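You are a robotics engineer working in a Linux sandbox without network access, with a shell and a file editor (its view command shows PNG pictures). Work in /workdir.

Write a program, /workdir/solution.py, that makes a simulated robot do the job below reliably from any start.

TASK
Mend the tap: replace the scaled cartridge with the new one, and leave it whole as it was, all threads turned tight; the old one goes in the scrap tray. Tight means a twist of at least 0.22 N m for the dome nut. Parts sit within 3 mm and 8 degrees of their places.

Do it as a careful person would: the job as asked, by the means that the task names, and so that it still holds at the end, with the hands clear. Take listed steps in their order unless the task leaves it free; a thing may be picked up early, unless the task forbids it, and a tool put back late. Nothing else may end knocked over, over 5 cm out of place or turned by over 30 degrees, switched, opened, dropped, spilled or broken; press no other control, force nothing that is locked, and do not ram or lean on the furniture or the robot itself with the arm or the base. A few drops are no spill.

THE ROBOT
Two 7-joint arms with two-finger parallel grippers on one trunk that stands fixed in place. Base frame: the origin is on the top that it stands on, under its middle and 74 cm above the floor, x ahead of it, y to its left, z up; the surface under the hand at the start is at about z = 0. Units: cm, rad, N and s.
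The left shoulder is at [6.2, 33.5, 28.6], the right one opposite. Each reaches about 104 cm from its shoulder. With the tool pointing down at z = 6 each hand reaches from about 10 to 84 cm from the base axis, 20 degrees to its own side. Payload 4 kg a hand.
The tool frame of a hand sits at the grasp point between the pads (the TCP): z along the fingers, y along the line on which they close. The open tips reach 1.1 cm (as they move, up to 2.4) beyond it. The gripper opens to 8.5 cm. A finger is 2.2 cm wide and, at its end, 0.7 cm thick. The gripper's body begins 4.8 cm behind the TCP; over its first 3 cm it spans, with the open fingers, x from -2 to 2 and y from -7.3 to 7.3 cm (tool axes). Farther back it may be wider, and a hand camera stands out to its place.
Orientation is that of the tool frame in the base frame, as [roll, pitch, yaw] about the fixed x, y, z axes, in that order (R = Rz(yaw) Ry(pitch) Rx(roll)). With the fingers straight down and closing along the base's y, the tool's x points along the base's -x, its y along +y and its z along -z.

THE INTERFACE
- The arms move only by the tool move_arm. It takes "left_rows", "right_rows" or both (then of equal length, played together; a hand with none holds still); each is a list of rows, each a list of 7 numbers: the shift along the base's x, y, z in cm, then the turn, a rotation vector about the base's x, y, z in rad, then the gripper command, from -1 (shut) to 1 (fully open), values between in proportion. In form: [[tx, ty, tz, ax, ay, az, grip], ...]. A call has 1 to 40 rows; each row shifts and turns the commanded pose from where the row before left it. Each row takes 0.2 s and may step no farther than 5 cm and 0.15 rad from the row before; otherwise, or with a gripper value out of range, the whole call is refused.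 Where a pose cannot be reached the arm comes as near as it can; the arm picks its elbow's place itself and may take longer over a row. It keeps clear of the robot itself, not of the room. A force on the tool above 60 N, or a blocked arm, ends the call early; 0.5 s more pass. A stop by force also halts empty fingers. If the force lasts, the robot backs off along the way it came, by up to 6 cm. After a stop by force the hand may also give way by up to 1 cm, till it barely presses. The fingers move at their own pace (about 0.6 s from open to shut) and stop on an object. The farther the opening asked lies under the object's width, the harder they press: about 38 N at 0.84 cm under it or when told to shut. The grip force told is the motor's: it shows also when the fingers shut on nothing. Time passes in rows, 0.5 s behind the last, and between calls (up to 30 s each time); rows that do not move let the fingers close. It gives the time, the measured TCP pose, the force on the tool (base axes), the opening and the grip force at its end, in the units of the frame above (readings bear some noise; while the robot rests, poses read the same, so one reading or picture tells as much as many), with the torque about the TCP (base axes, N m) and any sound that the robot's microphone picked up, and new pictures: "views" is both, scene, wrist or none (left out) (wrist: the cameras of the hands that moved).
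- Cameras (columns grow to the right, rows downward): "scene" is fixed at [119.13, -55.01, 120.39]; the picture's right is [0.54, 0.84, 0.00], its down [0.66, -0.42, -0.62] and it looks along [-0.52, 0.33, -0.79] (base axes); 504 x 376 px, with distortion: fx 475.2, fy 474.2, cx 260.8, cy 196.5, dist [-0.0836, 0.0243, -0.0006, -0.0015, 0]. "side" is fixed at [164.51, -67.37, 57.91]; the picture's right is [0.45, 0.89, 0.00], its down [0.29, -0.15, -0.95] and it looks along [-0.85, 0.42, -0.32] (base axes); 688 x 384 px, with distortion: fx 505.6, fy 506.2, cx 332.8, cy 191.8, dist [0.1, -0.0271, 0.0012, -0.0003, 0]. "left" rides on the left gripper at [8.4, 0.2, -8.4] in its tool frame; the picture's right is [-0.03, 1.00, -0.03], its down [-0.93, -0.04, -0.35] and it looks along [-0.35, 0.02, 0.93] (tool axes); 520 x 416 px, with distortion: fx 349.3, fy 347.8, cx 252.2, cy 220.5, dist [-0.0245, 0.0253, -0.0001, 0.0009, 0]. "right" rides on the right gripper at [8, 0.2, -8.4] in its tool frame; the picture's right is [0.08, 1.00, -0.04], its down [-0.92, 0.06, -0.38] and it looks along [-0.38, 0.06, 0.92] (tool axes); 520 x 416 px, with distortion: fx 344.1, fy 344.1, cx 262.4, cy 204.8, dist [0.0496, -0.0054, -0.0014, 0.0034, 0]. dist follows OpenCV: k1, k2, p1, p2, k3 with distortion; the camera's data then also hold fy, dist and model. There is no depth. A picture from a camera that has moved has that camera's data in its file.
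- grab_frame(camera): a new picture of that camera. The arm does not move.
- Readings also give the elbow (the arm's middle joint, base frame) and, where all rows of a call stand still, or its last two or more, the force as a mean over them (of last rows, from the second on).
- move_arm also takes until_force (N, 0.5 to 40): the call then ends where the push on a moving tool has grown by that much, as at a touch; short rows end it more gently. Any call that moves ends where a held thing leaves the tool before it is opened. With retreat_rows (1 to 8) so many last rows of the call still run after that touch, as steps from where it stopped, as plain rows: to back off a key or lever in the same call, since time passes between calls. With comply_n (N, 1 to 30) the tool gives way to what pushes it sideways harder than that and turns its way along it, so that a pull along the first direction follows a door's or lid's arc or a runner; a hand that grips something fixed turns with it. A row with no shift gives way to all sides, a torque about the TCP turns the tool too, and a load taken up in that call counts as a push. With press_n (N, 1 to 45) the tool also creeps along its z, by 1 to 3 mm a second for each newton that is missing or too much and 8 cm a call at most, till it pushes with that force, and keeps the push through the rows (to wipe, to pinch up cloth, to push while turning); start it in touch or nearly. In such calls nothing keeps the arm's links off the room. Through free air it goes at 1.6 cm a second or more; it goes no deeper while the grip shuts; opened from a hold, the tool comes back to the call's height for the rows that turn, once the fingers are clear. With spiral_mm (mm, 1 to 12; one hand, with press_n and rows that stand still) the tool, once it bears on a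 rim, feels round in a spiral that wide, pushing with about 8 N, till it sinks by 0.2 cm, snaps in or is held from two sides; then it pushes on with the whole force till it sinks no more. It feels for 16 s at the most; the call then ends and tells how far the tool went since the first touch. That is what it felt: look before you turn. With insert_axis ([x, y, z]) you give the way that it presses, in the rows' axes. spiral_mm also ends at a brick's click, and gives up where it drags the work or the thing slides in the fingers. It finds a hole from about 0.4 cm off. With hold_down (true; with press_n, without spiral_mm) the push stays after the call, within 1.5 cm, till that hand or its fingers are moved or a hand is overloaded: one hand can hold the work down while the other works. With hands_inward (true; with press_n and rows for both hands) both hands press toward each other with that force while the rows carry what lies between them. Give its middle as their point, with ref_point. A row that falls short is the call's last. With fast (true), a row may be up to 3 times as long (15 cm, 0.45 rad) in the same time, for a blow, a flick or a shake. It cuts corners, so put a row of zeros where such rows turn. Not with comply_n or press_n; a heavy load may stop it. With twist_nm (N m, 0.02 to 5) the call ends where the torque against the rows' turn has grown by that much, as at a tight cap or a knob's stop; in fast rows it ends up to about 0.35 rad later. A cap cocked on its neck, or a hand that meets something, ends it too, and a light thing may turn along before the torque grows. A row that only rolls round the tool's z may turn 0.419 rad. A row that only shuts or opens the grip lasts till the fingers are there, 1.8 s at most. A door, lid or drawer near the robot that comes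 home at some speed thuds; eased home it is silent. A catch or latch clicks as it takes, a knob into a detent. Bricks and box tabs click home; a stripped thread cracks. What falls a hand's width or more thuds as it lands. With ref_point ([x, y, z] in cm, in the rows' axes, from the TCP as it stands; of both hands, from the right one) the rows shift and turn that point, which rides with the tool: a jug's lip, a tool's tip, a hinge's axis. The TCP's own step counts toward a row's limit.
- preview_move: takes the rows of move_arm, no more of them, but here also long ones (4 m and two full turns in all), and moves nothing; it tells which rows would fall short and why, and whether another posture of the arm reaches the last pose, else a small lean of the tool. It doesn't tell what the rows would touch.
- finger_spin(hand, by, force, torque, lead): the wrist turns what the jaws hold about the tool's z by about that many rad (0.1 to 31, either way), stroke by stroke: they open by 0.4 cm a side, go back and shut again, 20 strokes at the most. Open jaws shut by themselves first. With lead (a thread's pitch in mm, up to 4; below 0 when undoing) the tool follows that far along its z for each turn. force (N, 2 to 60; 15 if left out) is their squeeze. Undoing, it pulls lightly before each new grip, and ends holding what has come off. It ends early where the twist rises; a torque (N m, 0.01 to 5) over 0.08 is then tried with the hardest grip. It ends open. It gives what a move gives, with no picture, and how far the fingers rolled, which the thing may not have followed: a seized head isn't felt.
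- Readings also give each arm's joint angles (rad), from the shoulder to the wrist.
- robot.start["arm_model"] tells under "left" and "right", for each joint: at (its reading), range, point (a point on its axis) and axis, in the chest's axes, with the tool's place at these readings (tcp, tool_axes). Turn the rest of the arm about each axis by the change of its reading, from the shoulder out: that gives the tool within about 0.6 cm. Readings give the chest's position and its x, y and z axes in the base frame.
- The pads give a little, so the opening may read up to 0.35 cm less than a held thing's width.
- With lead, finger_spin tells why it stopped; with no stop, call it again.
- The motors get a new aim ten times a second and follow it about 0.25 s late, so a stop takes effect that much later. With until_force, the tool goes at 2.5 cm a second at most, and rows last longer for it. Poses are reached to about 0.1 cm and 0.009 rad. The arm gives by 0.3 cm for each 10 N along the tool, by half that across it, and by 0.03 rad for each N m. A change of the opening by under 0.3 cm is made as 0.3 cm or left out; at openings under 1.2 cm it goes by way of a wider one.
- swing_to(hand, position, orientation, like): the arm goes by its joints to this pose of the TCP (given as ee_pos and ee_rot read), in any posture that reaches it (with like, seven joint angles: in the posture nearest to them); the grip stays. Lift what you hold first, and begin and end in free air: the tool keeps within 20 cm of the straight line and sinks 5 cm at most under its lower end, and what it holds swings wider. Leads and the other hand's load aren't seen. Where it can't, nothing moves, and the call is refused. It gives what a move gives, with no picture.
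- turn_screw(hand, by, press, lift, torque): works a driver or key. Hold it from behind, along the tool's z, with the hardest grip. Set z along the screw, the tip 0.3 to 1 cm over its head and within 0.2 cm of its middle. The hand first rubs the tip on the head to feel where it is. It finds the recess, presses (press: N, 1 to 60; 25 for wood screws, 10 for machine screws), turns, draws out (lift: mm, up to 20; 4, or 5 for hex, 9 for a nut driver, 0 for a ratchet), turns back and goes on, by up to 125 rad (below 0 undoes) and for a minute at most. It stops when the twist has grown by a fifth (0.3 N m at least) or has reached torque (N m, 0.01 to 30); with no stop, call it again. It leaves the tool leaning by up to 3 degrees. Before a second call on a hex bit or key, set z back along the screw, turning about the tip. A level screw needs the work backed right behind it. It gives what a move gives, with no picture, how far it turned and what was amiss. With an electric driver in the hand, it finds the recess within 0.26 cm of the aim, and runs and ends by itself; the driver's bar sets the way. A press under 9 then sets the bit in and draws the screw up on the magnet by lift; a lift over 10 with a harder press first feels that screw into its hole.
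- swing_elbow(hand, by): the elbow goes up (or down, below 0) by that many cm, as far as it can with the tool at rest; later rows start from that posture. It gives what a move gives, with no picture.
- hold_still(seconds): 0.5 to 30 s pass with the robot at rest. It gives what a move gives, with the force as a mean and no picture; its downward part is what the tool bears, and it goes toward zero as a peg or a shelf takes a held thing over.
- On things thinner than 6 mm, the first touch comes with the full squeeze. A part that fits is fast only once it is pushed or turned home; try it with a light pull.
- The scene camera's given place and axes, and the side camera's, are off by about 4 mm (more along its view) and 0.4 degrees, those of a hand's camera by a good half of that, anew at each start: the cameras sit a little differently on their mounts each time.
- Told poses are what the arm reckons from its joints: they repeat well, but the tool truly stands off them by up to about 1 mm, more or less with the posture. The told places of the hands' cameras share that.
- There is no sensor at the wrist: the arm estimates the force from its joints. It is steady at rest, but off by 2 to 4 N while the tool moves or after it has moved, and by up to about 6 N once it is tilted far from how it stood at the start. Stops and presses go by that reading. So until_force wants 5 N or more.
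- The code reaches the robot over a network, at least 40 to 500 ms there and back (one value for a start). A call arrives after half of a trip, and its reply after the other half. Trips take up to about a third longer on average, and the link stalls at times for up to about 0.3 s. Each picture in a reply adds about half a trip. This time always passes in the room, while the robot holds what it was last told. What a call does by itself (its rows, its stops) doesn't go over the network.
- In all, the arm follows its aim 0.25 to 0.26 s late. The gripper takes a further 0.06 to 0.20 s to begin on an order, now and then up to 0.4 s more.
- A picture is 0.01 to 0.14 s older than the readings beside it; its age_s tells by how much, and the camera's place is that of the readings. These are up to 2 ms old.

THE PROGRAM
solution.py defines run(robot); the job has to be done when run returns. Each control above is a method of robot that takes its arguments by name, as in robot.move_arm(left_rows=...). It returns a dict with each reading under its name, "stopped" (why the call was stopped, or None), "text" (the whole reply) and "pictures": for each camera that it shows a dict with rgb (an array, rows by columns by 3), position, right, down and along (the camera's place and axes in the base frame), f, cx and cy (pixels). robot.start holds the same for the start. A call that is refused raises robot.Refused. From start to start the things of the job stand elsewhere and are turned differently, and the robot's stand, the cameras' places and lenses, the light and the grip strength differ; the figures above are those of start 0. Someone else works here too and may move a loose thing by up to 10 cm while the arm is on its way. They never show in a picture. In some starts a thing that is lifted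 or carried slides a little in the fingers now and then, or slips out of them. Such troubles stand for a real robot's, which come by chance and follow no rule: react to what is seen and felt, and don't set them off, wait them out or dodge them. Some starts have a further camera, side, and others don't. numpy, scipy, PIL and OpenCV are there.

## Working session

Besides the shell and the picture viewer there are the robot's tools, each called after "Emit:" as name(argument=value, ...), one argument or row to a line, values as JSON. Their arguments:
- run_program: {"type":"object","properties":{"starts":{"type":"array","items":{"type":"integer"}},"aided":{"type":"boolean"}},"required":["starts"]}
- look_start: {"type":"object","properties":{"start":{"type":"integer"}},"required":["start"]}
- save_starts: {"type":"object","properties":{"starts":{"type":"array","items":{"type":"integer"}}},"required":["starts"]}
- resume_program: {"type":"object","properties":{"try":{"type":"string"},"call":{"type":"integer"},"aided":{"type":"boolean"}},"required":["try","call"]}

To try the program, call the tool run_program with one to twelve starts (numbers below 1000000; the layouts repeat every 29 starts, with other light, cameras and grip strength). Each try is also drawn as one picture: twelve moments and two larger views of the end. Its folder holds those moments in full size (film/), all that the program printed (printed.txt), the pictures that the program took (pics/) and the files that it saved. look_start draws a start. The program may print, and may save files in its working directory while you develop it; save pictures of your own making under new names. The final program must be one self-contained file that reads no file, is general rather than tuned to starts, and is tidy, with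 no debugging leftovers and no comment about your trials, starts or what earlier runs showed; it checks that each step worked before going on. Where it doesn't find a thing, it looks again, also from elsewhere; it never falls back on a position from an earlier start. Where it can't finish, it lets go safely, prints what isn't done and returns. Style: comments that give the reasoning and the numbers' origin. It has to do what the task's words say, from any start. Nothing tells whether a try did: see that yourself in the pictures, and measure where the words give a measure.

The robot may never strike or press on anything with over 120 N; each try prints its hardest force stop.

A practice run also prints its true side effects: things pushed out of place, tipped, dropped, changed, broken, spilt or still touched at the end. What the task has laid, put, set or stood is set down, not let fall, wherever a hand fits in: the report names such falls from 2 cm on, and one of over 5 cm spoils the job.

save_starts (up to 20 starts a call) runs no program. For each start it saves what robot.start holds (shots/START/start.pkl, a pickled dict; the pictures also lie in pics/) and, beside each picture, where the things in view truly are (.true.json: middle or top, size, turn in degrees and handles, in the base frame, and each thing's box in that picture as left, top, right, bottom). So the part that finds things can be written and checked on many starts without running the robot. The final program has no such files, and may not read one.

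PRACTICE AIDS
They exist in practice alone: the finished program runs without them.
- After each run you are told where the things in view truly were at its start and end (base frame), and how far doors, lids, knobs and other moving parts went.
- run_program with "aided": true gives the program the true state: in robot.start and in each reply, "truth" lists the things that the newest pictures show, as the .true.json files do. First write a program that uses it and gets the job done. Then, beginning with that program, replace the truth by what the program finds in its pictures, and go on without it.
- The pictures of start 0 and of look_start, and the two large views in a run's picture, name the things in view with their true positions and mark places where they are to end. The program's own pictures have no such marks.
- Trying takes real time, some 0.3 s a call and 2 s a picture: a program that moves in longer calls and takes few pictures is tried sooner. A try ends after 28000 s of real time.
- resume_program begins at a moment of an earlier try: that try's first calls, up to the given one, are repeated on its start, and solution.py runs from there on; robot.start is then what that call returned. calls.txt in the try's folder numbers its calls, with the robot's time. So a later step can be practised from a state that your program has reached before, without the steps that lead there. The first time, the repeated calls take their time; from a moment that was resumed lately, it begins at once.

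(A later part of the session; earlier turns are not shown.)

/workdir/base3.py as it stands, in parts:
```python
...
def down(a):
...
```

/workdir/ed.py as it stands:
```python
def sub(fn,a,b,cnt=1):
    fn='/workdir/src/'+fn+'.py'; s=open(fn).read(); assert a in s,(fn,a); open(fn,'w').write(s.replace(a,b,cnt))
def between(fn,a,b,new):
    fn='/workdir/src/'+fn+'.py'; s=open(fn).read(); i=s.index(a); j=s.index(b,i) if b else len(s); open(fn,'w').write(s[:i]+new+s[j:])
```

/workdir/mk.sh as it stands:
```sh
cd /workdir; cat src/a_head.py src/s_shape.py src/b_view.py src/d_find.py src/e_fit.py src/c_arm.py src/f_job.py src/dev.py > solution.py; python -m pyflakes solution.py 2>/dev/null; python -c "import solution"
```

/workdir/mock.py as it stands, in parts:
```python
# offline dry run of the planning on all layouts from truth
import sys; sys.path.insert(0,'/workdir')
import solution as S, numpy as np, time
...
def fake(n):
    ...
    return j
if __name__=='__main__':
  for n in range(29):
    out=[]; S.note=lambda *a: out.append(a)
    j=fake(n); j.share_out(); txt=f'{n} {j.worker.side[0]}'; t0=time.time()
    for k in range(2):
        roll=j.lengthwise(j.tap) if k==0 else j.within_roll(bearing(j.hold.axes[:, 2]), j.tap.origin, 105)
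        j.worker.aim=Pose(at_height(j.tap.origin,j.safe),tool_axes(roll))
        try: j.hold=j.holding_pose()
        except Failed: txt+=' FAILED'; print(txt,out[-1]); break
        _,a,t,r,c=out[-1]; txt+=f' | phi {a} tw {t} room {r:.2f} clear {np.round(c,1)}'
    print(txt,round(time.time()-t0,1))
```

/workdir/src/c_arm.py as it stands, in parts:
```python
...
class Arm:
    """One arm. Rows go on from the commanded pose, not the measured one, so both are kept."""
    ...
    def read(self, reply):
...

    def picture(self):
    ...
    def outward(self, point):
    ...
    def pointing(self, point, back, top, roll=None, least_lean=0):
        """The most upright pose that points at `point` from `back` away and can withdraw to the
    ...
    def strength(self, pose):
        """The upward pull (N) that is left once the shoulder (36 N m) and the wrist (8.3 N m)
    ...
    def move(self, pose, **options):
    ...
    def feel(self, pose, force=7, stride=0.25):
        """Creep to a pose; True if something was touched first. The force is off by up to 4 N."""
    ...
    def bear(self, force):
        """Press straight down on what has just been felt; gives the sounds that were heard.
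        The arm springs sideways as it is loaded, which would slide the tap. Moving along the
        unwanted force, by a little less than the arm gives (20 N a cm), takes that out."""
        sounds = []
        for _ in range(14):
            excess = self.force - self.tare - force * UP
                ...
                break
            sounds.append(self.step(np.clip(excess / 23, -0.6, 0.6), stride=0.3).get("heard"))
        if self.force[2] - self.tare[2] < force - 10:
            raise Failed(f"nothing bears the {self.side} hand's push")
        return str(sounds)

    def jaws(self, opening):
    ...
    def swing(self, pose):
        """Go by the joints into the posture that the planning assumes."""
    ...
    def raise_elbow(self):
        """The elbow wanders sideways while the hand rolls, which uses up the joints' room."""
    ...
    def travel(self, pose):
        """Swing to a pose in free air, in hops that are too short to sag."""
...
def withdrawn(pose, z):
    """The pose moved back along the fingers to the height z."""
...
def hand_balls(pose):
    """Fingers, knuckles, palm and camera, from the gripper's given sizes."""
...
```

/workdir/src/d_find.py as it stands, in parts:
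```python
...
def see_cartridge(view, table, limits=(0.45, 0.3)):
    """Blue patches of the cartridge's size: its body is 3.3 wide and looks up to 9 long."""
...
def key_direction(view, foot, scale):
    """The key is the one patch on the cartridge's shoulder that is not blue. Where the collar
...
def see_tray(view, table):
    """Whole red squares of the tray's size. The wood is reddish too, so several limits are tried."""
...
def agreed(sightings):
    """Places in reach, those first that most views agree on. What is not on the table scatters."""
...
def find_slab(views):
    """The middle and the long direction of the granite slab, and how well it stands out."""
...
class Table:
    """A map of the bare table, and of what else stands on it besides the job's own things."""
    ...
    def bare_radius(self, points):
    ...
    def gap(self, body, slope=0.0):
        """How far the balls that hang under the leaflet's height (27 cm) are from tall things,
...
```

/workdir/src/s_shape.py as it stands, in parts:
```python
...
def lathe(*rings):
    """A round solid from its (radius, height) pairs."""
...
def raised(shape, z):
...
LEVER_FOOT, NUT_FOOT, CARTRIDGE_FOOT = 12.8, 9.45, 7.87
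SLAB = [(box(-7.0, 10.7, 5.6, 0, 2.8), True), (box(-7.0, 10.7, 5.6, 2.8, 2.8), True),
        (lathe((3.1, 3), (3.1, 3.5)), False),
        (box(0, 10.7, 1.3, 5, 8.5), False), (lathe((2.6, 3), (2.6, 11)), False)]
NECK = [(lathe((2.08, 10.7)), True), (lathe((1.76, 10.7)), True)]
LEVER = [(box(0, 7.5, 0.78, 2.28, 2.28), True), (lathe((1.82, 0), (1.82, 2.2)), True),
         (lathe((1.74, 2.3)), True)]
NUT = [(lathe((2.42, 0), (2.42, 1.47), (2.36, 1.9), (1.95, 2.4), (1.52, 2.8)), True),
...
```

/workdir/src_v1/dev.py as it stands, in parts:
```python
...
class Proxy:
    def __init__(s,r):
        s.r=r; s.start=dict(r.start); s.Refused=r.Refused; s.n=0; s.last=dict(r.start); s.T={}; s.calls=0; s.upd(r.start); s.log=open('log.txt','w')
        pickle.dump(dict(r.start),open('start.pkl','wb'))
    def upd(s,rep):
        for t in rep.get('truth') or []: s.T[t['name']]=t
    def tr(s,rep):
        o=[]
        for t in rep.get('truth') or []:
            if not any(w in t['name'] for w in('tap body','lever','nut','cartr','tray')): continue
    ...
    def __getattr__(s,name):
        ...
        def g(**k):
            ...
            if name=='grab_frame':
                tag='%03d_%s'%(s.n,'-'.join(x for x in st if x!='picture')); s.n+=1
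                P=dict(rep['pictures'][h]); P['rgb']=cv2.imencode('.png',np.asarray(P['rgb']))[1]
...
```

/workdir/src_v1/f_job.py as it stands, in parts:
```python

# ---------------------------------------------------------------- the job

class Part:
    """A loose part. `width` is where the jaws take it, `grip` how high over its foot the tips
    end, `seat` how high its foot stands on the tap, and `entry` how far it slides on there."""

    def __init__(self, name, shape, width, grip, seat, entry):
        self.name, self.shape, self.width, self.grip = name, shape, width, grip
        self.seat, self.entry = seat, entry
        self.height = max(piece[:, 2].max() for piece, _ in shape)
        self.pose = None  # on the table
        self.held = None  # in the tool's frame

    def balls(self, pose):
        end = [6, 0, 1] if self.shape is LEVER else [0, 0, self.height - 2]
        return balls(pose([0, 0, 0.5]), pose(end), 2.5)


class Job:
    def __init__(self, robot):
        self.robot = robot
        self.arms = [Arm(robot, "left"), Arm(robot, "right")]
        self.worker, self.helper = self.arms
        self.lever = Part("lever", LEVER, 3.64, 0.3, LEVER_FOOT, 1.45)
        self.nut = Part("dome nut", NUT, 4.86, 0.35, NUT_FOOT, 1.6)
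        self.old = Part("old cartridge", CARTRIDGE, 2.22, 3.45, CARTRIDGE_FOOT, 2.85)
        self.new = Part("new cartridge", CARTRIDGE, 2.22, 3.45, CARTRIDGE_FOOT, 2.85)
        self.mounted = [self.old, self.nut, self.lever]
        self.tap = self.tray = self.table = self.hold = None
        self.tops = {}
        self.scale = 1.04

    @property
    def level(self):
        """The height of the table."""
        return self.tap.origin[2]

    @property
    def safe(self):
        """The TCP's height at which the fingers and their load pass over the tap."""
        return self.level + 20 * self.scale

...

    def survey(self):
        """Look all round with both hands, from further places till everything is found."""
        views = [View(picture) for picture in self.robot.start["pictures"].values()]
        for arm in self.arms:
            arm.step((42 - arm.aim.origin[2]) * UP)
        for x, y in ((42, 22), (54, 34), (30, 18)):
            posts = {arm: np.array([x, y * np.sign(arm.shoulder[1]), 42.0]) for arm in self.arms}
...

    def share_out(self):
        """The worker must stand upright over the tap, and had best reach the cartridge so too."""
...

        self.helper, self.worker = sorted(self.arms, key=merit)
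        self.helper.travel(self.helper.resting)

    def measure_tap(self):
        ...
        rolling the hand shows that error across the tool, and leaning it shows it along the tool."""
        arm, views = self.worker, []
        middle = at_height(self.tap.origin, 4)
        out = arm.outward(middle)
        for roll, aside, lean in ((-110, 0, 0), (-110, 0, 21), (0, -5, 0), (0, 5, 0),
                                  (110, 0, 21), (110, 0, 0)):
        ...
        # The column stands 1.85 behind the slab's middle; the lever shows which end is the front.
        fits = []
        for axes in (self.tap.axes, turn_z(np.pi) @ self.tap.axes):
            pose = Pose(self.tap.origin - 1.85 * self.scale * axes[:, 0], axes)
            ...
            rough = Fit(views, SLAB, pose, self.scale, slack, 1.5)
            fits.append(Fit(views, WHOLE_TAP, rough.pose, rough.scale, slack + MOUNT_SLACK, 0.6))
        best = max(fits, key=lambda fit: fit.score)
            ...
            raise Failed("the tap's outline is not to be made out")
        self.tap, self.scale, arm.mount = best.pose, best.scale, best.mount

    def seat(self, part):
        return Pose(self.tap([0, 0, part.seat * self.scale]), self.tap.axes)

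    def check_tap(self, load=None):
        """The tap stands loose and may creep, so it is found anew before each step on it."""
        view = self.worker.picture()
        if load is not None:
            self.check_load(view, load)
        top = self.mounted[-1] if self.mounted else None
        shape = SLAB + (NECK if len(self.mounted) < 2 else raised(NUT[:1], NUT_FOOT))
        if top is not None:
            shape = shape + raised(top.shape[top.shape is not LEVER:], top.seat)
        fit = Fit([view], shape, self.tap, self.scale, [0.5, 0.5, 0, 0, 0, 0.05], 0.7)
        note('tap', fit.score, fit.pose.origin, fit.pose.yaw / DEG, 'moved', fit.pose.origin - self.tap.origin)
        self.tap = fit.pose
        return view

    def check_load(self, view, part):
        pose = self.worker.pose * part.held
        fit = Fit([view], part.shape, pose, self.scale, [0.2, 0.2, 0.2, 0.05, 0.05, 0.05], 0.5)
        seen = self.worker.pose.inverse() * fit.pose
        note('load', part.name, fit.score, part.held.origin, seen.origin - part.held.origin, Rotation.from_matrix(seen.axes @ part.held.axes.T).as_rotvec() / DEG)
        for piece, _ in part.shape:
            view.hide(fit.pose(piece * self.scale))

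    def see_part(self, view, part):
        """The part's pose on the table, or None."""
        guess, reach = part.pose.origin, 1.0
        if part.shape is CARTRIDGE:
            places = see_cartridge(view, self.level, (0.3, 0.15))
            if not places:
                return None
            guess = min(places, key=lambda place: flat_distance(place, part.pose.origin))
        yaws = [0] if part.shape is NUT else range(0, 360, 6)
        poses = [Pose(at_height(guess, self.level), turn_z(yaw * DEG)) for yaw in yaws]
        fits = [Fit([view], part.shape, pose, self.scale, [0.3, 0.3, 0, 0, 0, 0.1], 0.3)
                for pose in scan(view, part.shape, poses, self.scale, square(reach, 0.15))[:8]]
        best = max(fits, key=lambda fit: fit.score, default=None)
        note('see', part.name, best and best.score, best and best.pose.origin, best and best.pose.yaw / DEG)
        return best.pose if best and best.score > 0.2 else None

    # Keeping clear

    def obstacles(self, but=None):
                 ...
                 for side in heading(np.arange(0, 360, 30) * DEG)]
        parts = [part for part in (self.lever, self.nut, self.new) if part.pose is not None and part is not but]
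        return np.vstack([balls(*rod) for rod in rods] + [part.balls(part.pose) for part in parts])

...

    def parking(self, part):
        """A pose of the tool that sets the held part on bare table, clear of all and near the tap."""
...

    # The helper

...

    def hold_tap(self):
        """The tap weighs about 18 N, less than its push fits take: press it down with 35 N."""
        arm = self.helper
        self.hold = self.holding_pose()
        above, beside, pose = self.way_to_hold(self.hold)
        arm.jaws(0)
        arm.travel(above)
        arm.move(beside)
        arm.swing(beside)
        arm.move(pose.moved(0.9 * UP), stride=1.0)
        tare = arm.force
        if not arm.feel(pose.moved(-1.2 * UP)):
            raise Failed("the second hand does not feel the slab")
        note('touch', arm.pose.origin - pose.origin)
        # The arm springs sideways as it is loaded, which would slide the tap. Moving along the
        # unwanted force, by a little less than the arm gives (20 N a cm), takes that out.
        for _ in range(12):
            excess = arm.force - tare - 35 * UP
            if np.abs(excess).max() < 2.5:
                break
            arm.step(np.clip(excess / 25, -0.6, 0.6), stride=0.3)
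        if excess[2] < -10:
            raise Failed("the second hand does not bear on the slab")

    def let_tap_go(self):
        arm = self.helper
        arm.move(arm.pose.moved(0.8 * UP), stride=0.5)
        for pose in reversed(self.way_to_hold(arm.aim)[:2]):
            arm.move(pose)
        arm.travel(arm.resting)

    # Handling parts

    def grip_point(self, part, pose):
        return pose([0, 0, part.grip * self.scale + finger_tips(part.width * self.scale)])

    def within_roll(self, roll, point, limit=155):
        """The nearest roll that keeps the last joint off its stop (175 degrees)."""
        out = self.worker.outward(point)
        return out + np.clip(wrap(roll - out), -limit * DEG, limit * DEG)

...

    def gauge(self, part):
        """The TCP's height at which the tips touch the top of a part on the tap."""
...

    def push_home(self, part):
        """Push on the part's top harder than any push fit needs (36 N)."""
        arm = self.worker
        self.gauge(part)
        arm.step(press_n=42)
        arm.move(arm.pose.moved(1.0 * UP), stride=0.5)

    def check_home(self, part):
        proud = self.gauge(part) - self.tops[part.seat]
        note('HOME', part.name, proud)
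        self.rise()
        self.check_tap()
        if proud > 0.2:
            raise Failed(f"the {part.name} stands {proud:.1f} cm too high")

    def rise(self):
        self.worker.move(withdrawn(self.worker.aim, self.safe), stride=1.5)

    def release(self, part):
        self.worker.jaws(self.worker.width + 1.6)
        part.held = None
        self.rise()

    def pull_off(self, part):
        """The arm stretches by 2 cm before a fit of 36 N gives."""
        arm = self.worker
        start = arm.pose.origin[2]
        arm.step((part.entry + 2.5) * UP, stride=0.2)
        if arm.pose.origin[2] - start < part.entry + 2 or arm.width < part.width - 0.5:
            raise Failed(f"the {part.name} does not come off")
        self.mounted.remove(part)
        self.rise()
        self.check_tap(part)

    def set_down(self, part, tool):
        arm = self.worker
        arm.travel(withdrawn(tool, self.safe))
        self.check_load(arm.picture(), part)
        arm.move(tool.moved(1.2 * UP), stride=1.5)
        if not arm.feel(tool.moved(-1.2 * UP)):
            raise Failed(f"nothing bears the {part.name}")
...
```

```bash
cd /workdir && python - <<'EOF'
import sys; sys.path.insert(0,'/workdir')
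from ed import *
sub('c_arm','''; gives the sounds that were heard.
''','''; True if it snapped in.
''')
sub('c_arm','        sounds = []\n','        snapped = False\n')
sub('c_arm','''sounds.append(self.step(np.clip(excess / 23, -0.6, 0.6), stride=0.3).get("heard"))''','''snapped |= "snap" in self.step(np.clip(excess / 23, -0.6, 0.6), stride=0.3)["text"]''')
sub('c_arm','return str(sounds)','return snapped')
old=open('src/f_job.py').read()
def cut(a,b): return old[old.index(a):old.index(b)]
open('src/f_job.py','w').write('''
# ---------------------------------------------------------------- the job

MOUNT_SLACK = [0.2, 0.2, 0.25, 0.004, 0.004, 0.004]
STROKE, LEAD = 120 * DEG, 0.05
HOLD = 35


class Part:
    """A loose part. `width` is where the jaws take it, `grip` how high over its foot the tips
    end, `seat` how high its foot stands on the tap, and `entry` how far it slides on there."""

    def __init__(self, name, shape, width, grip, seat, entry):
        self.name, self.shape, self.width, self.grip = name, shape, width, grip
        self.seat, self.entry = seat, entry
        self.height = max(piece[:, 2].max() for piece, _ in shape)
        self.pose = None  # on the table
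        self.held = None  # in the tool's frame

    def balls(self, pose):
        end = [6, 0, 1] if self.shape is LEVER else [0, 0, self.height - 2]
        return balls(pose([0, 0, 0.5]), pose(end), 2.5)


class Job:
    def __init__(self, robot):
        self.robot = robot
        self.arms = [Arm(robot, "left"), Arm(robot, "right")]
        self.worker, self.helper = self.arms
        self.fitter = self.worker
        self.lever = Part("lever", LEVER, 3.64, 0.3, LEVER_FOOT, 1.45)
        self.nut = Part("dome nut", NUT, 4.86, 0.35, NUT_FOOT, 4.3)
        self.old = Part("old cartridge", CARTRIDGE, 2.22, 3.45, CARTRIDGE_FOOT, 2.85)
        self.new = Part("new cartridge", CARTRIDGE, 2.22, 3.45, CARTRIDGE_FOOT, 2.85)
        self.parts = [self.lever, self.nut, self.old, self.new]
        self.mounted = [self.old, self.nut, self.lever]
        self.tap = self.tray = self.table = self.hold = None
        self.tops = {}
        self.scale, self.tap_score = 1.04, 0.0

'''+cut('    @property\n    def level','    def survey')+'''    def look_round(self):
        """Look all round with both hands; yields the views so far from one place after another."""
        views = []
        for arm in self.arms:
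            arm.move(at_least(arm.aim, 38))
        for x, y in ((42, 22), (54, 34), (30, 18)):
            posts = {arm: np.array([x, y * np.sign(arm.shoulder[1]), 42.0]) for arm in self.arms}
            # The hand that is nearer the middle makes way first.
            for arm in sorted(self.arms, key=lambda arm: arm.aim.origin[1] * arm.shoulder[1]):
                out = arm.outward(posts[arm])
                third = np.copysign(120 * DEG, wrap(arm.aim.yaw - out))
                arm.swing(Pose(posts[arm], tool_axes(out + third)))
                views.append(arm.picture())
                for _ in range(2):
                    arm.step(spin=-third * UP, turn_stride=0.3)
                    views.append(arm.picture())
            views.append(View(self.robot.grab_frame(camera="scene")["pictures"]["scene"]))
            yield views

    def survey(self):
        for arm in self.arms:
            arm.step((42 - arm.aim.origin[2]) * UP)
        for views in self.look_round():
            views = views + [View(picture) for picture in self.robot.start["pictures"].values()]
            score, middle, yaw = find_slab(views)
            cartridges = agreed(point for view in views for point in see_cartridge(view, 0.0))
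            trays = agreed(point for view in views for point in see_tray(view, 0.0))
            note('survey', score, middle, yaw / DEG, cartridges[:2], trays[:2])
            if score > 0.3 and all(places and places[0][1] >= 2 for places in (cartridges, trays)):
                self.tap = Pose(at_height(middle, 0), turn_z(yaw))
                self.new.pose, self.tray = Pose(at_height(cartridges[0][0], 0), np.eye(3)), trays[0][0]
                self.table = Table(views, [(middle, 13), (self.tray, 12), (self.new.pose.origin, 5)])
                self.share_out()
                self.measure_tap()
                return
        raise Failed("the tap, the new cartridge and the tray are not all to be seen")

'''.replace('''        for arm in self.arms:
            arm.move(at_least(arm.aim, 38))
''','')+cut('    def share_out','    def seat(self').replace('''        self.helper.travel(self.helper.resting)
''','''        self.fitter = self.worker
''').replace('''        arm, views = self.worker, []
''','''        arm, views = self.worker, []
        arm.mount = np.zeros(6)
        self.helper.travel(self.helper.resting)
''').replace('Fit(views, WHOLE_TAP,','Fit(views, shape,').replace('''        fits = []
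''','''        fits, shape = [], WHOLE_TAP if self.lever in self.mounted else self.tap_shape()
''').replace('self.tap, self.scale, arm.mount = best.pose, best.scale, best.mount','self.tap, self.scale, self.tap_score, arm.mount = best.pose, best.scale, best.score, best.mount')+'''    def seat(self, part):
        return Pose(self.tap([0, 0, part.seat * self.scale]), self.tap.axes)

    def tap_shape(self):
        """What shows of the tap as it now is."""
        shape = SLAB + (NECK if len(self.mounted) < 2 else raised(NUT[:1], NUT_FOOT))
        for top in self.mounted[-1:]:
            shape = shape + raised(top.shape[top.shape is not LEVER:], top.seat)
        return shape

    def hide(self, view, shape, pose):
        for piece, _ in shape:
            view.hide(pose(piece * self.scale))

    def look(self):
        """A picture by the working hand, with its load checked and masked out."""
        view = self.worker.picture()
        for part in self.parts:
            if part.held is not None:
                self.check_load(view, part)
        return view

    def check_tap(self):
        """The tap stands loose and may creep, so it is found anew before each step on it."""
        fit = Fit([self.look()], self.tap_shape(), self.tap, self.scale, [0.5, 0.5, 0, 0, 0, 0.05], 0.7)
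        note('tap', fit.score / self.tap_score, 'moved', fit.pose.origin - self.tap.origin, 'err', tap_error(fit.pose))
        if fit.score < 0.5 * self.tap_score:
            raise Failed("the tap is not where it was")
        moved, self.tap = flat_distance(fit.pose.origin, self.tap.origin), fit.pose
        return moved

    def check_load(self, view, part):
        pose = self.worker.pose * part.held
        fit = Fit([view], part.shape, pose, self.scale, [0.2, 0.2, 0.2, 0.05, 0.05, 0.05], 0.5)
        note('load', part.name, fit.score, 'seen', off(self.worker.pose, pose, fit.pose), 'true', off(self.worker.pose, pose, true_pose(part, self.scale)))
        self.hide(view, part.shape, fit.pose)

    def see_part(self, part, reach):
        """Look for a part within `reach` of where it was; gives its pose on the table, or None."""
        view, was = self.look(), at_height(part.pose.origin, self.level)
        self.hide(view, self.tap_shape(), self.tap)
        view.hide(at_height(self.tray, self.level) + lathe((8.5, 1.0)))
        for other in self.parts:
            if other is not part and other.pose is not None:
                self.hide(view, other.shape, other.pose)
        if part is self.new:
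            places = [place for place in see_cartridge(view, self.level, (0.3, 0.15))
                      if flat_distance(place, was) < reach + 3]
        else:
            places = was + square(reach, 4)
        # The round pieces look the same however the part is turned, so they give the place first.
        rounds = [(piece, crisp) for piece, crisp in part.shape if len(piece) > 8]
        poses = [Pose(at_height(place, self.level), np.eye(3)) for place in places]
        fits = []
        for place in scan(view, rounds, poses, self.scale, square(2, 0.16))[:3]:
            yaws = np.arange(0, 360, 6) * DEG if part is self.lever else [0]
            if part is self.new:
                place = Fit([view], rounds, place, self.scale, [0.3, 0.3], 0.3).pose
                yaws = [key_direction(view, place.origin, self.scale)]
            poses = [place.moved(0, yaw * UP) for yaw in yaws]
            fits += [Fit([view], part.shape, pose, self.scale, [0.3, 0.3, 0, 0, 0, 0.1], 0.3)
                     for pose in scan(view, part.shape, poses, self.scale, square(0.6, 0.12))[:2]]
        fits = [fit for fit in fits if len(outline(view, part.shape, fit.pose, self.scale)[0])
                > 0.7 * len(outline(view, part.shape, fit.pose, self.scale, masked=False)[0])]
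        best = max(fits, key=lambda fit: fit.score, default=None)
        note('see', part.name, reach, best and best.score, best and best.pose.origin, 'err', best and off(Pose([0, 0, 0], np.eye(3)), true_pose(part, self.scale), best.pose))
        return best.pose if best and best.score > 0.33 else None

    def find(self, part):
        """Look for a part from above, then from four sides."""
        arm = self.worker
        out = arm.outward(part.pose.origin)
        for aside, roll in ((0, 0), (0, 120), (0, -120), (10, -120), (10, 0), (10, 120)):
            roll = out + roll * DEG
            pose = arm.pointing(part.pose.origin + aside * heading(roll) + 3 * UP, 3, self.safe, roll)
            if pose is not None:
                arm.travel(withdrawn(pose, self.safe))
                pose = self.see_part(part, 12)
            if pose is not None:
                part.pose = pose
                return
        raise Failed(f"the {part.name} is not to be seen")

'''+cut('    # Keeping clear','    def parking').replace('for part in (self.lever, self.nut, self.new)','for part in self.parts')+'''    def placing(self, part, spot, tilt=0.0):
        """The tool's pose that stands the held part on a spot, tilted outward on its foot's rim."""
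        out, back = self.worker.outward(spot), part.held.inverse()
        axes = turn(tilt * heading(out + np.pi / 2)) @ turn_z(out - back.yaw)
        return Pose(spot + 1.7 * abs(np.sin(tilt)) * UP, axes) * back

    def parking(self, part):
        """A pose of the tool that sets the held part on bare table, clear of all and near the tap."""
        found = []
        lane = np.vstack([hand_balls(pose) for pose in self.way_to_hold(self.hold)[1:]])
        spots = at_height(self.tap.origin, self.level) + square(45, 2.5)
        for spot, bare in zip(spots, self.table.bare_radius(spots)):
            if bare < 5:
                continue
            pose = self.placing(part, spot)
            again = Pose(spot + 2 * UP, tool_axes(self.fitter.outward(spot)))
            room = min(self.worker.room(pose, withdrawn(pose, self.safe)),
                       self.fitter.room(again, withdrawn(again, self.safe)))
            if room > 0:
                clear = min(self.clearance(pose), gap(part.balls(pose * part.held), lane) - 1, 6)
                found.append((4 * clear + 3 * min(bare, 10) + 40 * min(room, 0.15)
                              - 0.3 * flat_distance(spot, self.tap.origin), clear, pose))
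        _, clear, pose = max(found, key=lambda item: item[0], default=(0, -1, None))
        if clear < 0.5:
            raise Failed(f"there is no free place for the {part.name}")
        note('parking', part.name, pose.origin, clear, self.table.bare_radius(pose.origin))
        return pose

'''+cut('    # The helper','    def hold_tap')+'''    def hold_tap(self):
        """The tap weighs about 18 N: it would lift with its push fits and spin with its nut."""
        arm = self.helper
        self.hold = self.holding_pose()
        above, beside, pose = self.way_to_hold(self.hold)
        arm.jaws(0)
        arm.travel(above)
        arm.move(beside)
        arm.swing(beside)
        if self.check_tap() > 0.7 or arm.feel(pose.moved(0.9 * UP), force=12, stride=1.0):
            raise Failed("the way to the slab is not free")
        if not arm.feel(pose.moved(-1.2 * UP)):
            raise Failed("the second hand does not feel the slab")
        note('touch', arm.pose.origin - pose.origin)
        arm.bear(HOLD)

    def keep_holding(self):
        self.helper.read(self.worker.reply)
        note('holding', self.helper.force - self.helper.tare)
        if self.helper.force[2] - self.helper.tare[2] < HOLD - 8:
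            self.helper.aim = self.helper.pose.moved((self.helper.tare - self.helper.force) / 20)
            self.helper.bear(HOLD)

    def let_tap_go(self):
        arm = self.helper
        arm.move(arm.pose.moved(0.8 * UP), stride=0.5)
        for pose in reversed(self.way_to_hold(self.hold)[:2]):
            if pose.origin[2] > arm.aim.origin[2]:
                arm.move(pose)
        arm.travel(arm.resting)

    def hand_over(self, arm):
        """Let this arm do the work from now on."""
        if arm is not self.worker:
            self.worker.travel(self.worker.resting)
            self.worker, self.helper = self.helper, self.worker

    # Handling parts

    def grip_pose(self, part, pose, axes):
        """Where the tool grips a part. A leaning one takes it with the pads' lower corners."""
        dip = axes[2, 0]
        corner = [-np.clip(3 * dip, -0.8, 0.8), 0, finger_tips(part.width * self.scale)]
        return Pose(pose([0, 0, part.grip * self.scale + 0.3 * abs(dip)]) - axes @ corner, axes)

    def pulling_grip(self, part):
        """The arm and the tool's axes for a pull of up to 36 N. A far-stretched arm has less;
        leaning the wrist toward the shoulder gains some, and the other arm may be the nearer one."""
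        found = []
        for arm, lean in itertools.product(self.arms, range(-35, 36, 5)):
            roll = arm.outward(self.tap.origin)
            if part is self.lever:  # its arm has to pass between the fingers
                aside = wrap(2 * (roll - self.tap.yaw)) / 2
                roll += np.clip(aside, -12 * DEG, 12 * DEG) - aside
            tool = self.grip_pose(part, self.seat(part), tool_axes(roll, lean * DEG, roll))
            free = tool.moved((part.entry + 2.5) * UP)
            if arm.room(tool, free, withdrawn(tool, self.safe), withdrawn(free, self.safe)) > 0:
                merit = min(arm.strength(tool), 40) - abs(lean) / 20 - 8 * (arm is not self.fitter)
                found.append((merit, arm, tool.axes, lean, arm.strength(tool)))
        if not found:
            raise Failed(f"no arm reaches the {part.name}")
        note('pull', part.name, max(found, key=lambda item: item[0])[1].side, *max(found, key=lambda item: item[0])[3:])
        return max(found, key=lambda item: item[0])[1:3]

    def over_tap(self, roll=None):
        roll = self.worker.outward(self.tap.origin) if roll is None else roll
        self.worker.travel(Pose(at_height(self.tap.origin, self.safe), tool_axes(roll)))
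        self.check_tap()

    def poised(self, part, tool, clear):
        """A grip pose, withdrawn till the tips are `clear` over the part's top."""
        return withdrawn(tool, tool.origin[2] + (part.height - part.grip) * self.scale + clear)

    def open_for(self, part):
        self.worker.jaws(part.width * self.scale + 1.6)

    def take(self, part, pose, axes):
        """Go down round a part with the open jaws, and shut them."""
        arm, tool = self.worker, self.grip_pose(part, pose, axes)
        arm.move(self.poised(part, tool, 0.6), stride=1.0)
        if arm.feel(tool) and arm.feel(tool) and arm.pose.origin[2] > tool.origin[2] + 0.4:
            raise Failed(f"the fingers meet something beside the {part.name}")
        arm.jaws(0)
        if abs(arm.width - part.width * self.scale) > 0.4:
            raise Failed(f"the jaws shut to {arm.width:.1f} cm, which is not the {part.name}")
        part.held = arm.pose.inverse() * pose
        part.held.origin[1] = 0  # the jaws centre it
        part.pose = None

'''+cut('    def gauge','    def push_home')+'''    def push_home(self, part):
        """Push on the part's top harder than any push fit needs (36 N)."""
        arm = self.worker
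        self.gauge(part)
        touch = arm.pose
        snapped = arm.bear(45)
        note('push', part.name, snapped, arm.force)
        arm.move(touch.moved(1.0 * UP), stride=0.5)

    def check_home(self, part):
        proud = self.gauge(part) - self.tops[part.seat]
        note('HOME', part.name, proud)
        self.rise()
        self.check_tap()
        if not -0.3 < proud < 0.2:
            raise Failed(f"the {part.name} stands {proud:+.1f} cm off its old height")

    def rise(self):
        self.worker.move(withdrawn(self.worker.aim, self.safe), stride=1.5)

    def release(self, part):
        self.worker.jaws(self.worker.width + 1.6)
        part.held = None
        self.rise()

    def set_down(self, part, tool):
        arm = self.worker
        arm.move(tool.moved(1.2 * UP), stride=1.5)
        if not arm.feel(tool.moved(-1.2 * UP)):
            raise Failed(f"nothing bears the {part.name}")
        note('setdown', arm.pose.origin - tool.origin)
        part.pose = arm.pose * part.held
        self.release(part)

    def park(self, part):
        tool = self.parking(part)
        self.worker.travel(withdrawn(tool, self.safe))
        self.look()
        self.set_down(part, tool)
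        self.hand_over(self.fitter)

    def picking_axes(self, part):
        """How to take a part so that the wrist can turn it to the spout's direction over the tap."""
        arm, found = self.worker, []
        for offset in ((0, 180, 20, -20, 160, -160) if part is self.lever else range(-180, 180, 10)):
            tool, there = (self.grip_pose(part, pose, tool_axes(pose.yaw + offset * DEG))
                           for pose in (part.pose, self.seat(part)))
            room = arm.room(tool, withdrawn(tool, self.safe))
            if part is not self.nut:
                room = min(room, arm.room(there) - 0.1)
            # The key and the lever's arm are seen best when they point at the camera.
            hidden = abs(offset) / 180 + 3 * (part is self.new and abs(offset) > 90)
            if room > 0:
                found.append((20 * min(room, 0.05) + min(self.clearance(tool, part), 3) - hidden, tool.axes))
        if found:
            return max(found, key=lambda item: item[0])[1]
        tool = arm.pointing(part.pose([0, 0, part.grip]), 2.3, self.safe, least_lean=3)
        if tool is None:
            raise Failed(f"the {part.name} is out of reach")
        return tool.axes

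    def fetch(self, part):
        """Pick a part up with the tool upright. One that only a leaning tool reaches is parked first."""
        arm = self.worker
        self.find(part)
        for _ in range(8):
            was, tool = part.pose, self.grip_pose(part, part.pose, self.picking_axes(part))
            arm.travel(withdrawn(tool, self.safe))
            self.open_for(part)
            arm.move(self.poised(part, tool, 2.0), stride=1.5)
            # A last look from close by is the most exact, and shows if someone has moved the part.
            seen = self.see_part(part, 0)
            part.pose = seen or was
            turned = 0 if part is self.nut else wrap(part.pose.yaw - was.yaw)
            if seen is None or flat_distance(seen.origin, was.origin) > 1.5:
                self.rise()
                self.find(part)
            elif tool.axes[2, 2] > -0.9999:
                self.take(part, seen, tool.axes)
                self.rise()
                self.park(part)
            elif abs(turned) > 8 * DEG:
                self.rise()
            else:
                self.take(part, seen, turn_z(turned) @ tool.axes)
                self.rise()
                return
        raise Failed(f"the {part.name} is not to be got hold of")

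    def proud(self, part):
        """How high the held part stands over its seat."""
        return (self.worker.pose * part.held).origin[2] - self.seat(part).origin[2]

    def put_on(self, part, sunk, force):
        """Lower the held part onto the tap till it is less than `sunk` over its seat.
        If it bears on a rim before that, feel round for the way in."""
        arm, seat = self.worker, self.seat(part)
        if part is self.nut:
            seat.axes = turn_z((arm.aim * part.held).yaw)
        tool = seat * part.held.inverse()
        arm.move(tool.moved((part.entry * self.scale + 0.8) * UP), stride=1.0)
        if not arm.feel(tool.moved(-0.8 * UP)):
            raise Failed(f"the {part.name} misses the tap")
        note('put_on', part.name, self.proud(part))
        if self.proud(part) > sunk:
            if not arm.step(press_n=force, spiral_mm=4)["stopped"]:
                # A push that was not cut short is still in the commanded pose.
                arm.aim = arm.pose.moved((arm.tare[2] - arm.force[2]) / 18 * UP)
                arm.move(arm.pose, stride=0.5)
            note('spiral', part.name, self.proud(part), (arm.pose.origin - tool.origin)[:2])
        if self.proud(part) > sunk:
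            raise Failed(f"the {part.name} does not go on")

    # The dome nut

    def stroke_middle(self):
        """The roll that keeps the camera away from the other hand, as far as the wrist allows."""
        out = self.worker.outward(self.tap.origin)
        return out + np.clip(wrap(bearing(self.hold.axes[:, 2]) - out), -80 * DEG, 100 * DEG)

    def regrip_nut(self, tool):
        arm = self.worker
        arm.move(Pose(arm.pose.origin, arm.aim.axes))
        arm.jaws(self.nut.width * self.scale + 1.0)
        arm.raise_elbow()
        arm.move(tool, turn_stride=0.14)
        arm.jaws(0)
        if abs(arm.width - self.nut.width * self.scale) > 0.4:
            raise Failed(f"the jaws shut to {arm.width:.1f} cm, which is not the dome nut")
        self.keep_holding()

    def unscrew(self):
        """Each stroke also draws up by 0.4 cm. The thread holds that (7 N) till the nut is free."""
        arm = self.worker
        start = arm.aim
        for stroke in range(1, 16):
            before = arm.pose.origin[2]
            arm.step((0.4 if stroke > 4 else LEAD) * UP, STROKE * UP)
            note('undo', stroke, arm.pose.origin[2] - before)
            if arm.pose.origin[2] - before > 0.25 and not arm.feel(arm.aim.moved(1.0 * UP)):
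                if arm.width > self.nut.width * self.scale - 0.4:
                    return
            self.regrip_nut(start.moved(stroke * LEAD * UP))
        raise Failed("the dome nut does not come free")

    def is_tight(self):
        """The torque reading wavers by 0.3 N m, so only three stops in a row at 0.45 count."""
        return all(self.worker.step(spin=-8 * DEG * UP, turn_stride=0.02, twist_nm=0.45)["stopped"]
                   for _ in range(3))

    def screw_on(self, roll):
        arm = self.worker
        start = Pose(arm.pose.origin, tool_axes(roll))
        arm.move(start)
        for stroke in range(1, 17):
            arm.step(-0.3 * UP)  # 5 N keep the nut on its thread
            stopped = arm.step(-LEAD * UP, -STROKE * UP, twist_nm=0.5)["stopped"]
            note('do up', stroke, arm.pose.origin - start.origin)
            self.regrip_nut(start.moved(-min(stroke, 10) * LEAD * UP))
            if (stopped or stroke > 8) and self.is_tight():
                self.keep_holding()
                arm.step(spin=-10 * DEG * UP, turn_stride=0.02, twist_nm=0.9)
                arm.move(Pose(arm.pose.origin, tool_axes(arm.pose.yaw)))
                return
        raise Failed("the dome nut does not come tight")

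    # The steps

    def remove(self, part):
        """Take a part off the tap while the other hand holds that down."""
        self.over_tap()
        if part.seat not in self.tops:
            self.tops[part.seat] = self.gauge(part)
            self.rise()
        if part is self.nut:
            self.hold_tap()
            self.open_for(part)
            self.over_tap(self.stroke_middle() - STROKE / 2)
            self.take(part, self.seat(part), self.worker.aim.axes)
            self.unscrew()
            self.worker.step(4 * UP, stride=0.5)
        else:
            arm, axes = self.pulling_grip(part)
            self.hand_over(arm)
            arm.travel(withdrawn(self.grip_pose(part, self.seat(part), axes), self.safe))
            self.open_for(part)
            self.hold_tap()
            self.check_tap()
            self.take(part, self.seat(part), axes)
            # The arm stretches by 2 cm before a fit of 36 N gives.
            pull_log(arm, part)
            arm.step((part.entry + 0.4) * UP, stride=0.2)
            if self.proud(part) < part.entry + 2 or arm.width < part.width - 0.5:
                raise Failed(f"the {part.name} does not come off")
        self.mounted.remove(part)
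        self.rise()
        self.check_tap()
        self.let_tap_go()

    def take_off(self, part):
        if part in self.mounted:
            self.remove(part)
            self.park(part)

    def scrap_cartridge(self):
        old = self.old
        if old in self.mounted:
            self.remove(old)
        else:
            self.fetch(old)
        arm = self.worker
        for _ in range(4):
            floor = at_height(self.tray, self.level + 0.4)
            tools = (self.placing(old, floor, tilt * DEG) for tilt in sorted(range(-60, 61, 3), key=abs))
            tool = next((tool for tool in tools if arm.room(tool, withdrawn(tool, self.safe)) > 0), None)
            if tool is None:
                raise Failed("the tray is out of reach")
            arm.travel(withdrawn(tool, self.safe))
            seen = see_tray(self.look(), self.level)
            note('tray', self.tray, seen)
            if not seen or flat_distance(seen[0], self.tray) < 1.5:
                break
            self.tray = seen[0]
        arm.move(withdrawn(tool, tool.origin[2] + 3.5), stride=1.5)
        self.look()
        self.set_down(old, tool)
        self.look()
        self.hand_over(self.fitter)

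    def push_on(self, part, sunk, force):
        self.take_off(part)
        self.fetch(part)
        self.over_tap((self.seat(part) * part.held.inverse()).yaw)
        self.put_on(part, sunk, force)
        self.mounted.append(part)
        self.release(part)
        self.push_home(part)
        self.check_home(part)

    def fit_nut(self):
        nut = self.nut
        self.take_off(nut)
        self.fetch(nut)
        self.over_tap()
        self.hold_tap()
        roll = self.stroke_middle() + STROKE / 2
        self.over_tap(roll)
        self.put_on(nut, 0.9, 8)
        self.mounted.append(nut)
        self.screw_on(roll)
        self.release(nut)
        self.let_tap_go()
        self.over_tap()
        self.check_home(nut)

    # When a step has failed

    def let_go(self):
        """Free both hands and lift them. A part that is held and free is parked."""
        arm = self.worker
        for part in self.parts:
            if part.held is not None and (part in self.mounted or arm.width < 1):
                part.pose = None if part in self.mounted else Pose(at_height(arm.pose.origin, self.level), np.eye(3))
                part.held = None
        load = [part for part in self.parts if part.held is not None]
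        if arm.pose.origin[2] < self.safe - 1:
            arm.move(arm.pose, stride=0.5)
            if not load:
                arm.jaws(arm.width + 1.6 * (arm.opening < arm.width - 0.5))
            self.rise()
        if self.helper.pose.origin[2] < 30:
            self.let_tap_go()
        self.helper.travel(self.helper.resting)
        for part in load:
            self.park(part)
        self.hand_over(self.fitter)

    def recover(self):
        if not self.tap_score:
            return
        self.let_go()
        try:
            self.over_tap()
        except Failed:
            self.worker.travel(self.worker.resting)
            _, middle, yaw = find_slab(next(self.look_round()))
            self.tap = Pose(at_height(middle, self.level), turn_z(yaw))
            self.measure_tap()


def run(robot):
    job = Job(robot)
    steps = [("find the things", job.survey),
             ("take the lever off", lambda: job.take_off(job.lever)),
             ("take the dome nut off", lambda: job.take_off(job.nut)),
             ("put the old cartridge in the tray", job.scrap_cartridge),
             ("fit the new cartridge", lambda: job.push_on(job.new, 0.5, 20)),
             ("tighten the dome nut", job.fit_nut),
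             ("fit the lever", lambda: job.push_on(job.lever, 0.8, 15))]
    for done, (name, step) in enumerate(steps):
        for attempt in range(3):
            try:
                if attempt:
                    job.recover()
                step()
                break
            except (Failed, robot.Refused) as trouble:
                print(f"Trouble with '{name}': {trouble}")
                note('TROUBLE', name, trouble)
        else:
            print("Not done:", "; ".join(name for name, _ in steps[done:]))
            return
    job.worker.travel(job.worker.resting)
    print("The tap is mended.")
''')
s=open('src/dev.py').read()
s+='''
def true_pose(part,k):
    t=PX.C.get({'lever':'tap lever','old cartridge':'scaled cartridge'}.get(part.name,part.name))
    if t is None: return Pose([0,0,0],np.eye(3))
    R=turn_z(t['yaw']*DEG); dx={'lever':2.84,'dome nut':0}.get(part.name,0.13)*k
    P=Pose(at_height(np.array(t['centre'])-dx*R[:,0],t['foot_top_z'][0]),R); P.t=t.get('tilt'); return P
def tap_error(P):
    b=PX.C.get('mixer tap body')
    if b is None: return ''
    k=b['size'][0]/17.7; R=turn_z(b['yaw']*DEG)
    return '%s %.1f'%((P.origin-at_height(b['centre'],b['foot_top_z'][0])+1.85*k*R[:,0]).round(2).tolist(),wrap(P.yaw-b['yaw']*DEG)/DEG)
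def off(tool,a,b):
    return '%s %s %s'%(((b.origin-a.origin)@tool.axes).round(2).tolist(),(Rotation.from_matrix(b.axes@a.axes.T).as_rotvec()@tool.axes/DEG).round().astype(int).tolist(),getattr(b,'t',''))
def pull_log(arm,part):
    o=[]; t=arm.force[2]
    for i in range(7):
        rep=arm.step(0.3*UP,stride=0.2); o.append('%.0f%s'%(t-arm.force[2],'p'*('pop' in rep['text'])))
    note('PULL',part.name,*o)
'''
s=s.replace("s.T={}; s.calls=0","s.T={}; s.C={}; s.calls=0").replace("        for t in rep.get('truth') or []: s.T[t['name']]=t\n","        for t in rep.get('truth') or []:\n            s.T[t['name']]=t\n            if 'centre' in t: s.C[t['name']]=t\n")
s=s.replace("'-'.join(x for x in st if x!='picture')","'-'.join([x for x in st if x not in('picture','look','step')][-3:])")
open('src/dev.py','w').write(s)
EOF
sh mk.sh
cat > /tmp/m.py <<'EOF'
s=open('/workdir/mock.py').read()
s=s[:s.index("if __name__")]+'''if __name__=='__main__':
  for n in range(29):
    out=[]; S.note=lambda *a: out.append(a)
    j=fake(n); j.share_out(); j.helper.travel(j.helper.resting); txt=f'{n} {j.worker.side[0]} r{flat_distance(j.tap.origin,j.worker.shoulder):.0f}'; t0=time.time()
    for part in (j.lever,j.nut,j.old):
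        try:
            if part is j.nut: j.hand_over(j.fitter); j.worker.aim=Pose(at_height(j.tap.origin,j.safe),tool_axes(j.worker.outward(j.tap.origin)))
            else:
                a,ax=j.pulling_grip(part); txt+=f' | {a.side[0]} lean {out[-1][3]} F{out[-1][4]:.0f}'; j.hand_over(a); a.aim=withdrawn(j.grip_pose(part,j.seat(part),ax),j.safe)
            j.hold=j.holding_pose()
        except Failed as e: txt+=' FAILED '+str(e); break
        _,a,t,r,c=out[-1]; txt+=f' phi {a} cl {min(c):.1f}'
    old=j.old; old.held=j.grip_pose(old,j.seat(old),ax).inverse()*j.seat(old); arm=j.worker
    t=[t for t in sorted(range(-60,61,3),key=abs) for T in [j.placing(old,at_height(j.tray,j.level+.4),t*DEG)] if arm.room(T,withdrawn(T,j.safe))>0]
    print(txt,'tray tilt',t[:1],round(time.time()-t0,1))
'''
open('/workdir/mock.py','w').write(s)
EOF
python /tmp/m.py; python mock.py
```

```text
0 r r54 | r lean -25 F35 phi 55 cl 7.7 phi 65 cl 6.0 | r lean -20 F33 phi 55 cl 7.1 tray tilt [0] 1.1
1 l r39 | l lean 0 F55 phi 250 cl 5.3 phi 210 cl 1.4 | l lean 0 F55 phi 210 cl 1.4 tray tilt [15] 1.4
2 l r38 | l lean 0 F56 phi 240 cl 4.0 phi 205 cl 1.4 | l lean 0 F55 phi 205 cl 1.4 tray tilt [18] 1.4
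3 l r44 | l lean 0 F42 phi 110 cl 5.1 phi 80 cl 6.6 | l lean 0 F42 phi 80 cl 6.6 tray tilt [9] 0.6
4 l r56 | l lean -25 F33 phi 115 cl 7.8 phi 100 cl 6.6 | l lean -25 F33 phi 115 cl 8.3 tray tilt [21] 0.7
5 l r60 | l lean -25 F27 phi 100 cl 6.8 phi 100 cl 6.2 | l lean -25 F27 phi 100 cl 7.1 tray tilt [21] 0.6
6 l r48 | l lean -15 F41 phi 105 cl 6.7 phi 105 cl 6.5 | l lean -15 F40 phi 105 cl 6.9 tray tilt [18] 0.6
7 l r35 | l lean 0 F65 phi 65 cl 6.5 phi 65 cl 6.6 | l lean 0 F64 phi 65 cl 6.6 tray tilt [15] 0.6
8 l r48 | l lean -15 F40 phi 110 cl 6.7 phi 110 cl 6.1 | l lean -15 F40 phi 110 cl 6.9 tray tilt [12] 0.7
9 l r48 | l lean -15 F40 phi 120 cl 6.2 phi 115 cl 5.9 | l lean -15 F40 phi 120 cl 6.4 tray tilt [15] 0.6Traceback (most recent call last):
  File "/workdir/mock.py", line 27, in <module>
    j=fake(n); j.share_out(); j.helper.travel(j.helper.resting); txt=f'{n} {j.worker.side[0]} r{flat_distance(j.tap.origin,j.worker.shoulder):.0f}'; t0=time.time()
                              ~~~~~~~~~~~~~~~^^^^^^^^^^^^^^^^^^
  File "/workdir/solution.py", line 628, in travel
    self.raise_elbow()
    ~~~~~~~~~~~~~~~~^^
  File "/workdir/solution.py", line 623, in raise_elbow
    self.read(self.robot.swing_elbow(hand=self.side, by=30))
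              ^^^^^^^^^^^^^^^^^^^^^^
AttributeError: 'Mock' object has no attribute 'swing_elbow'
```

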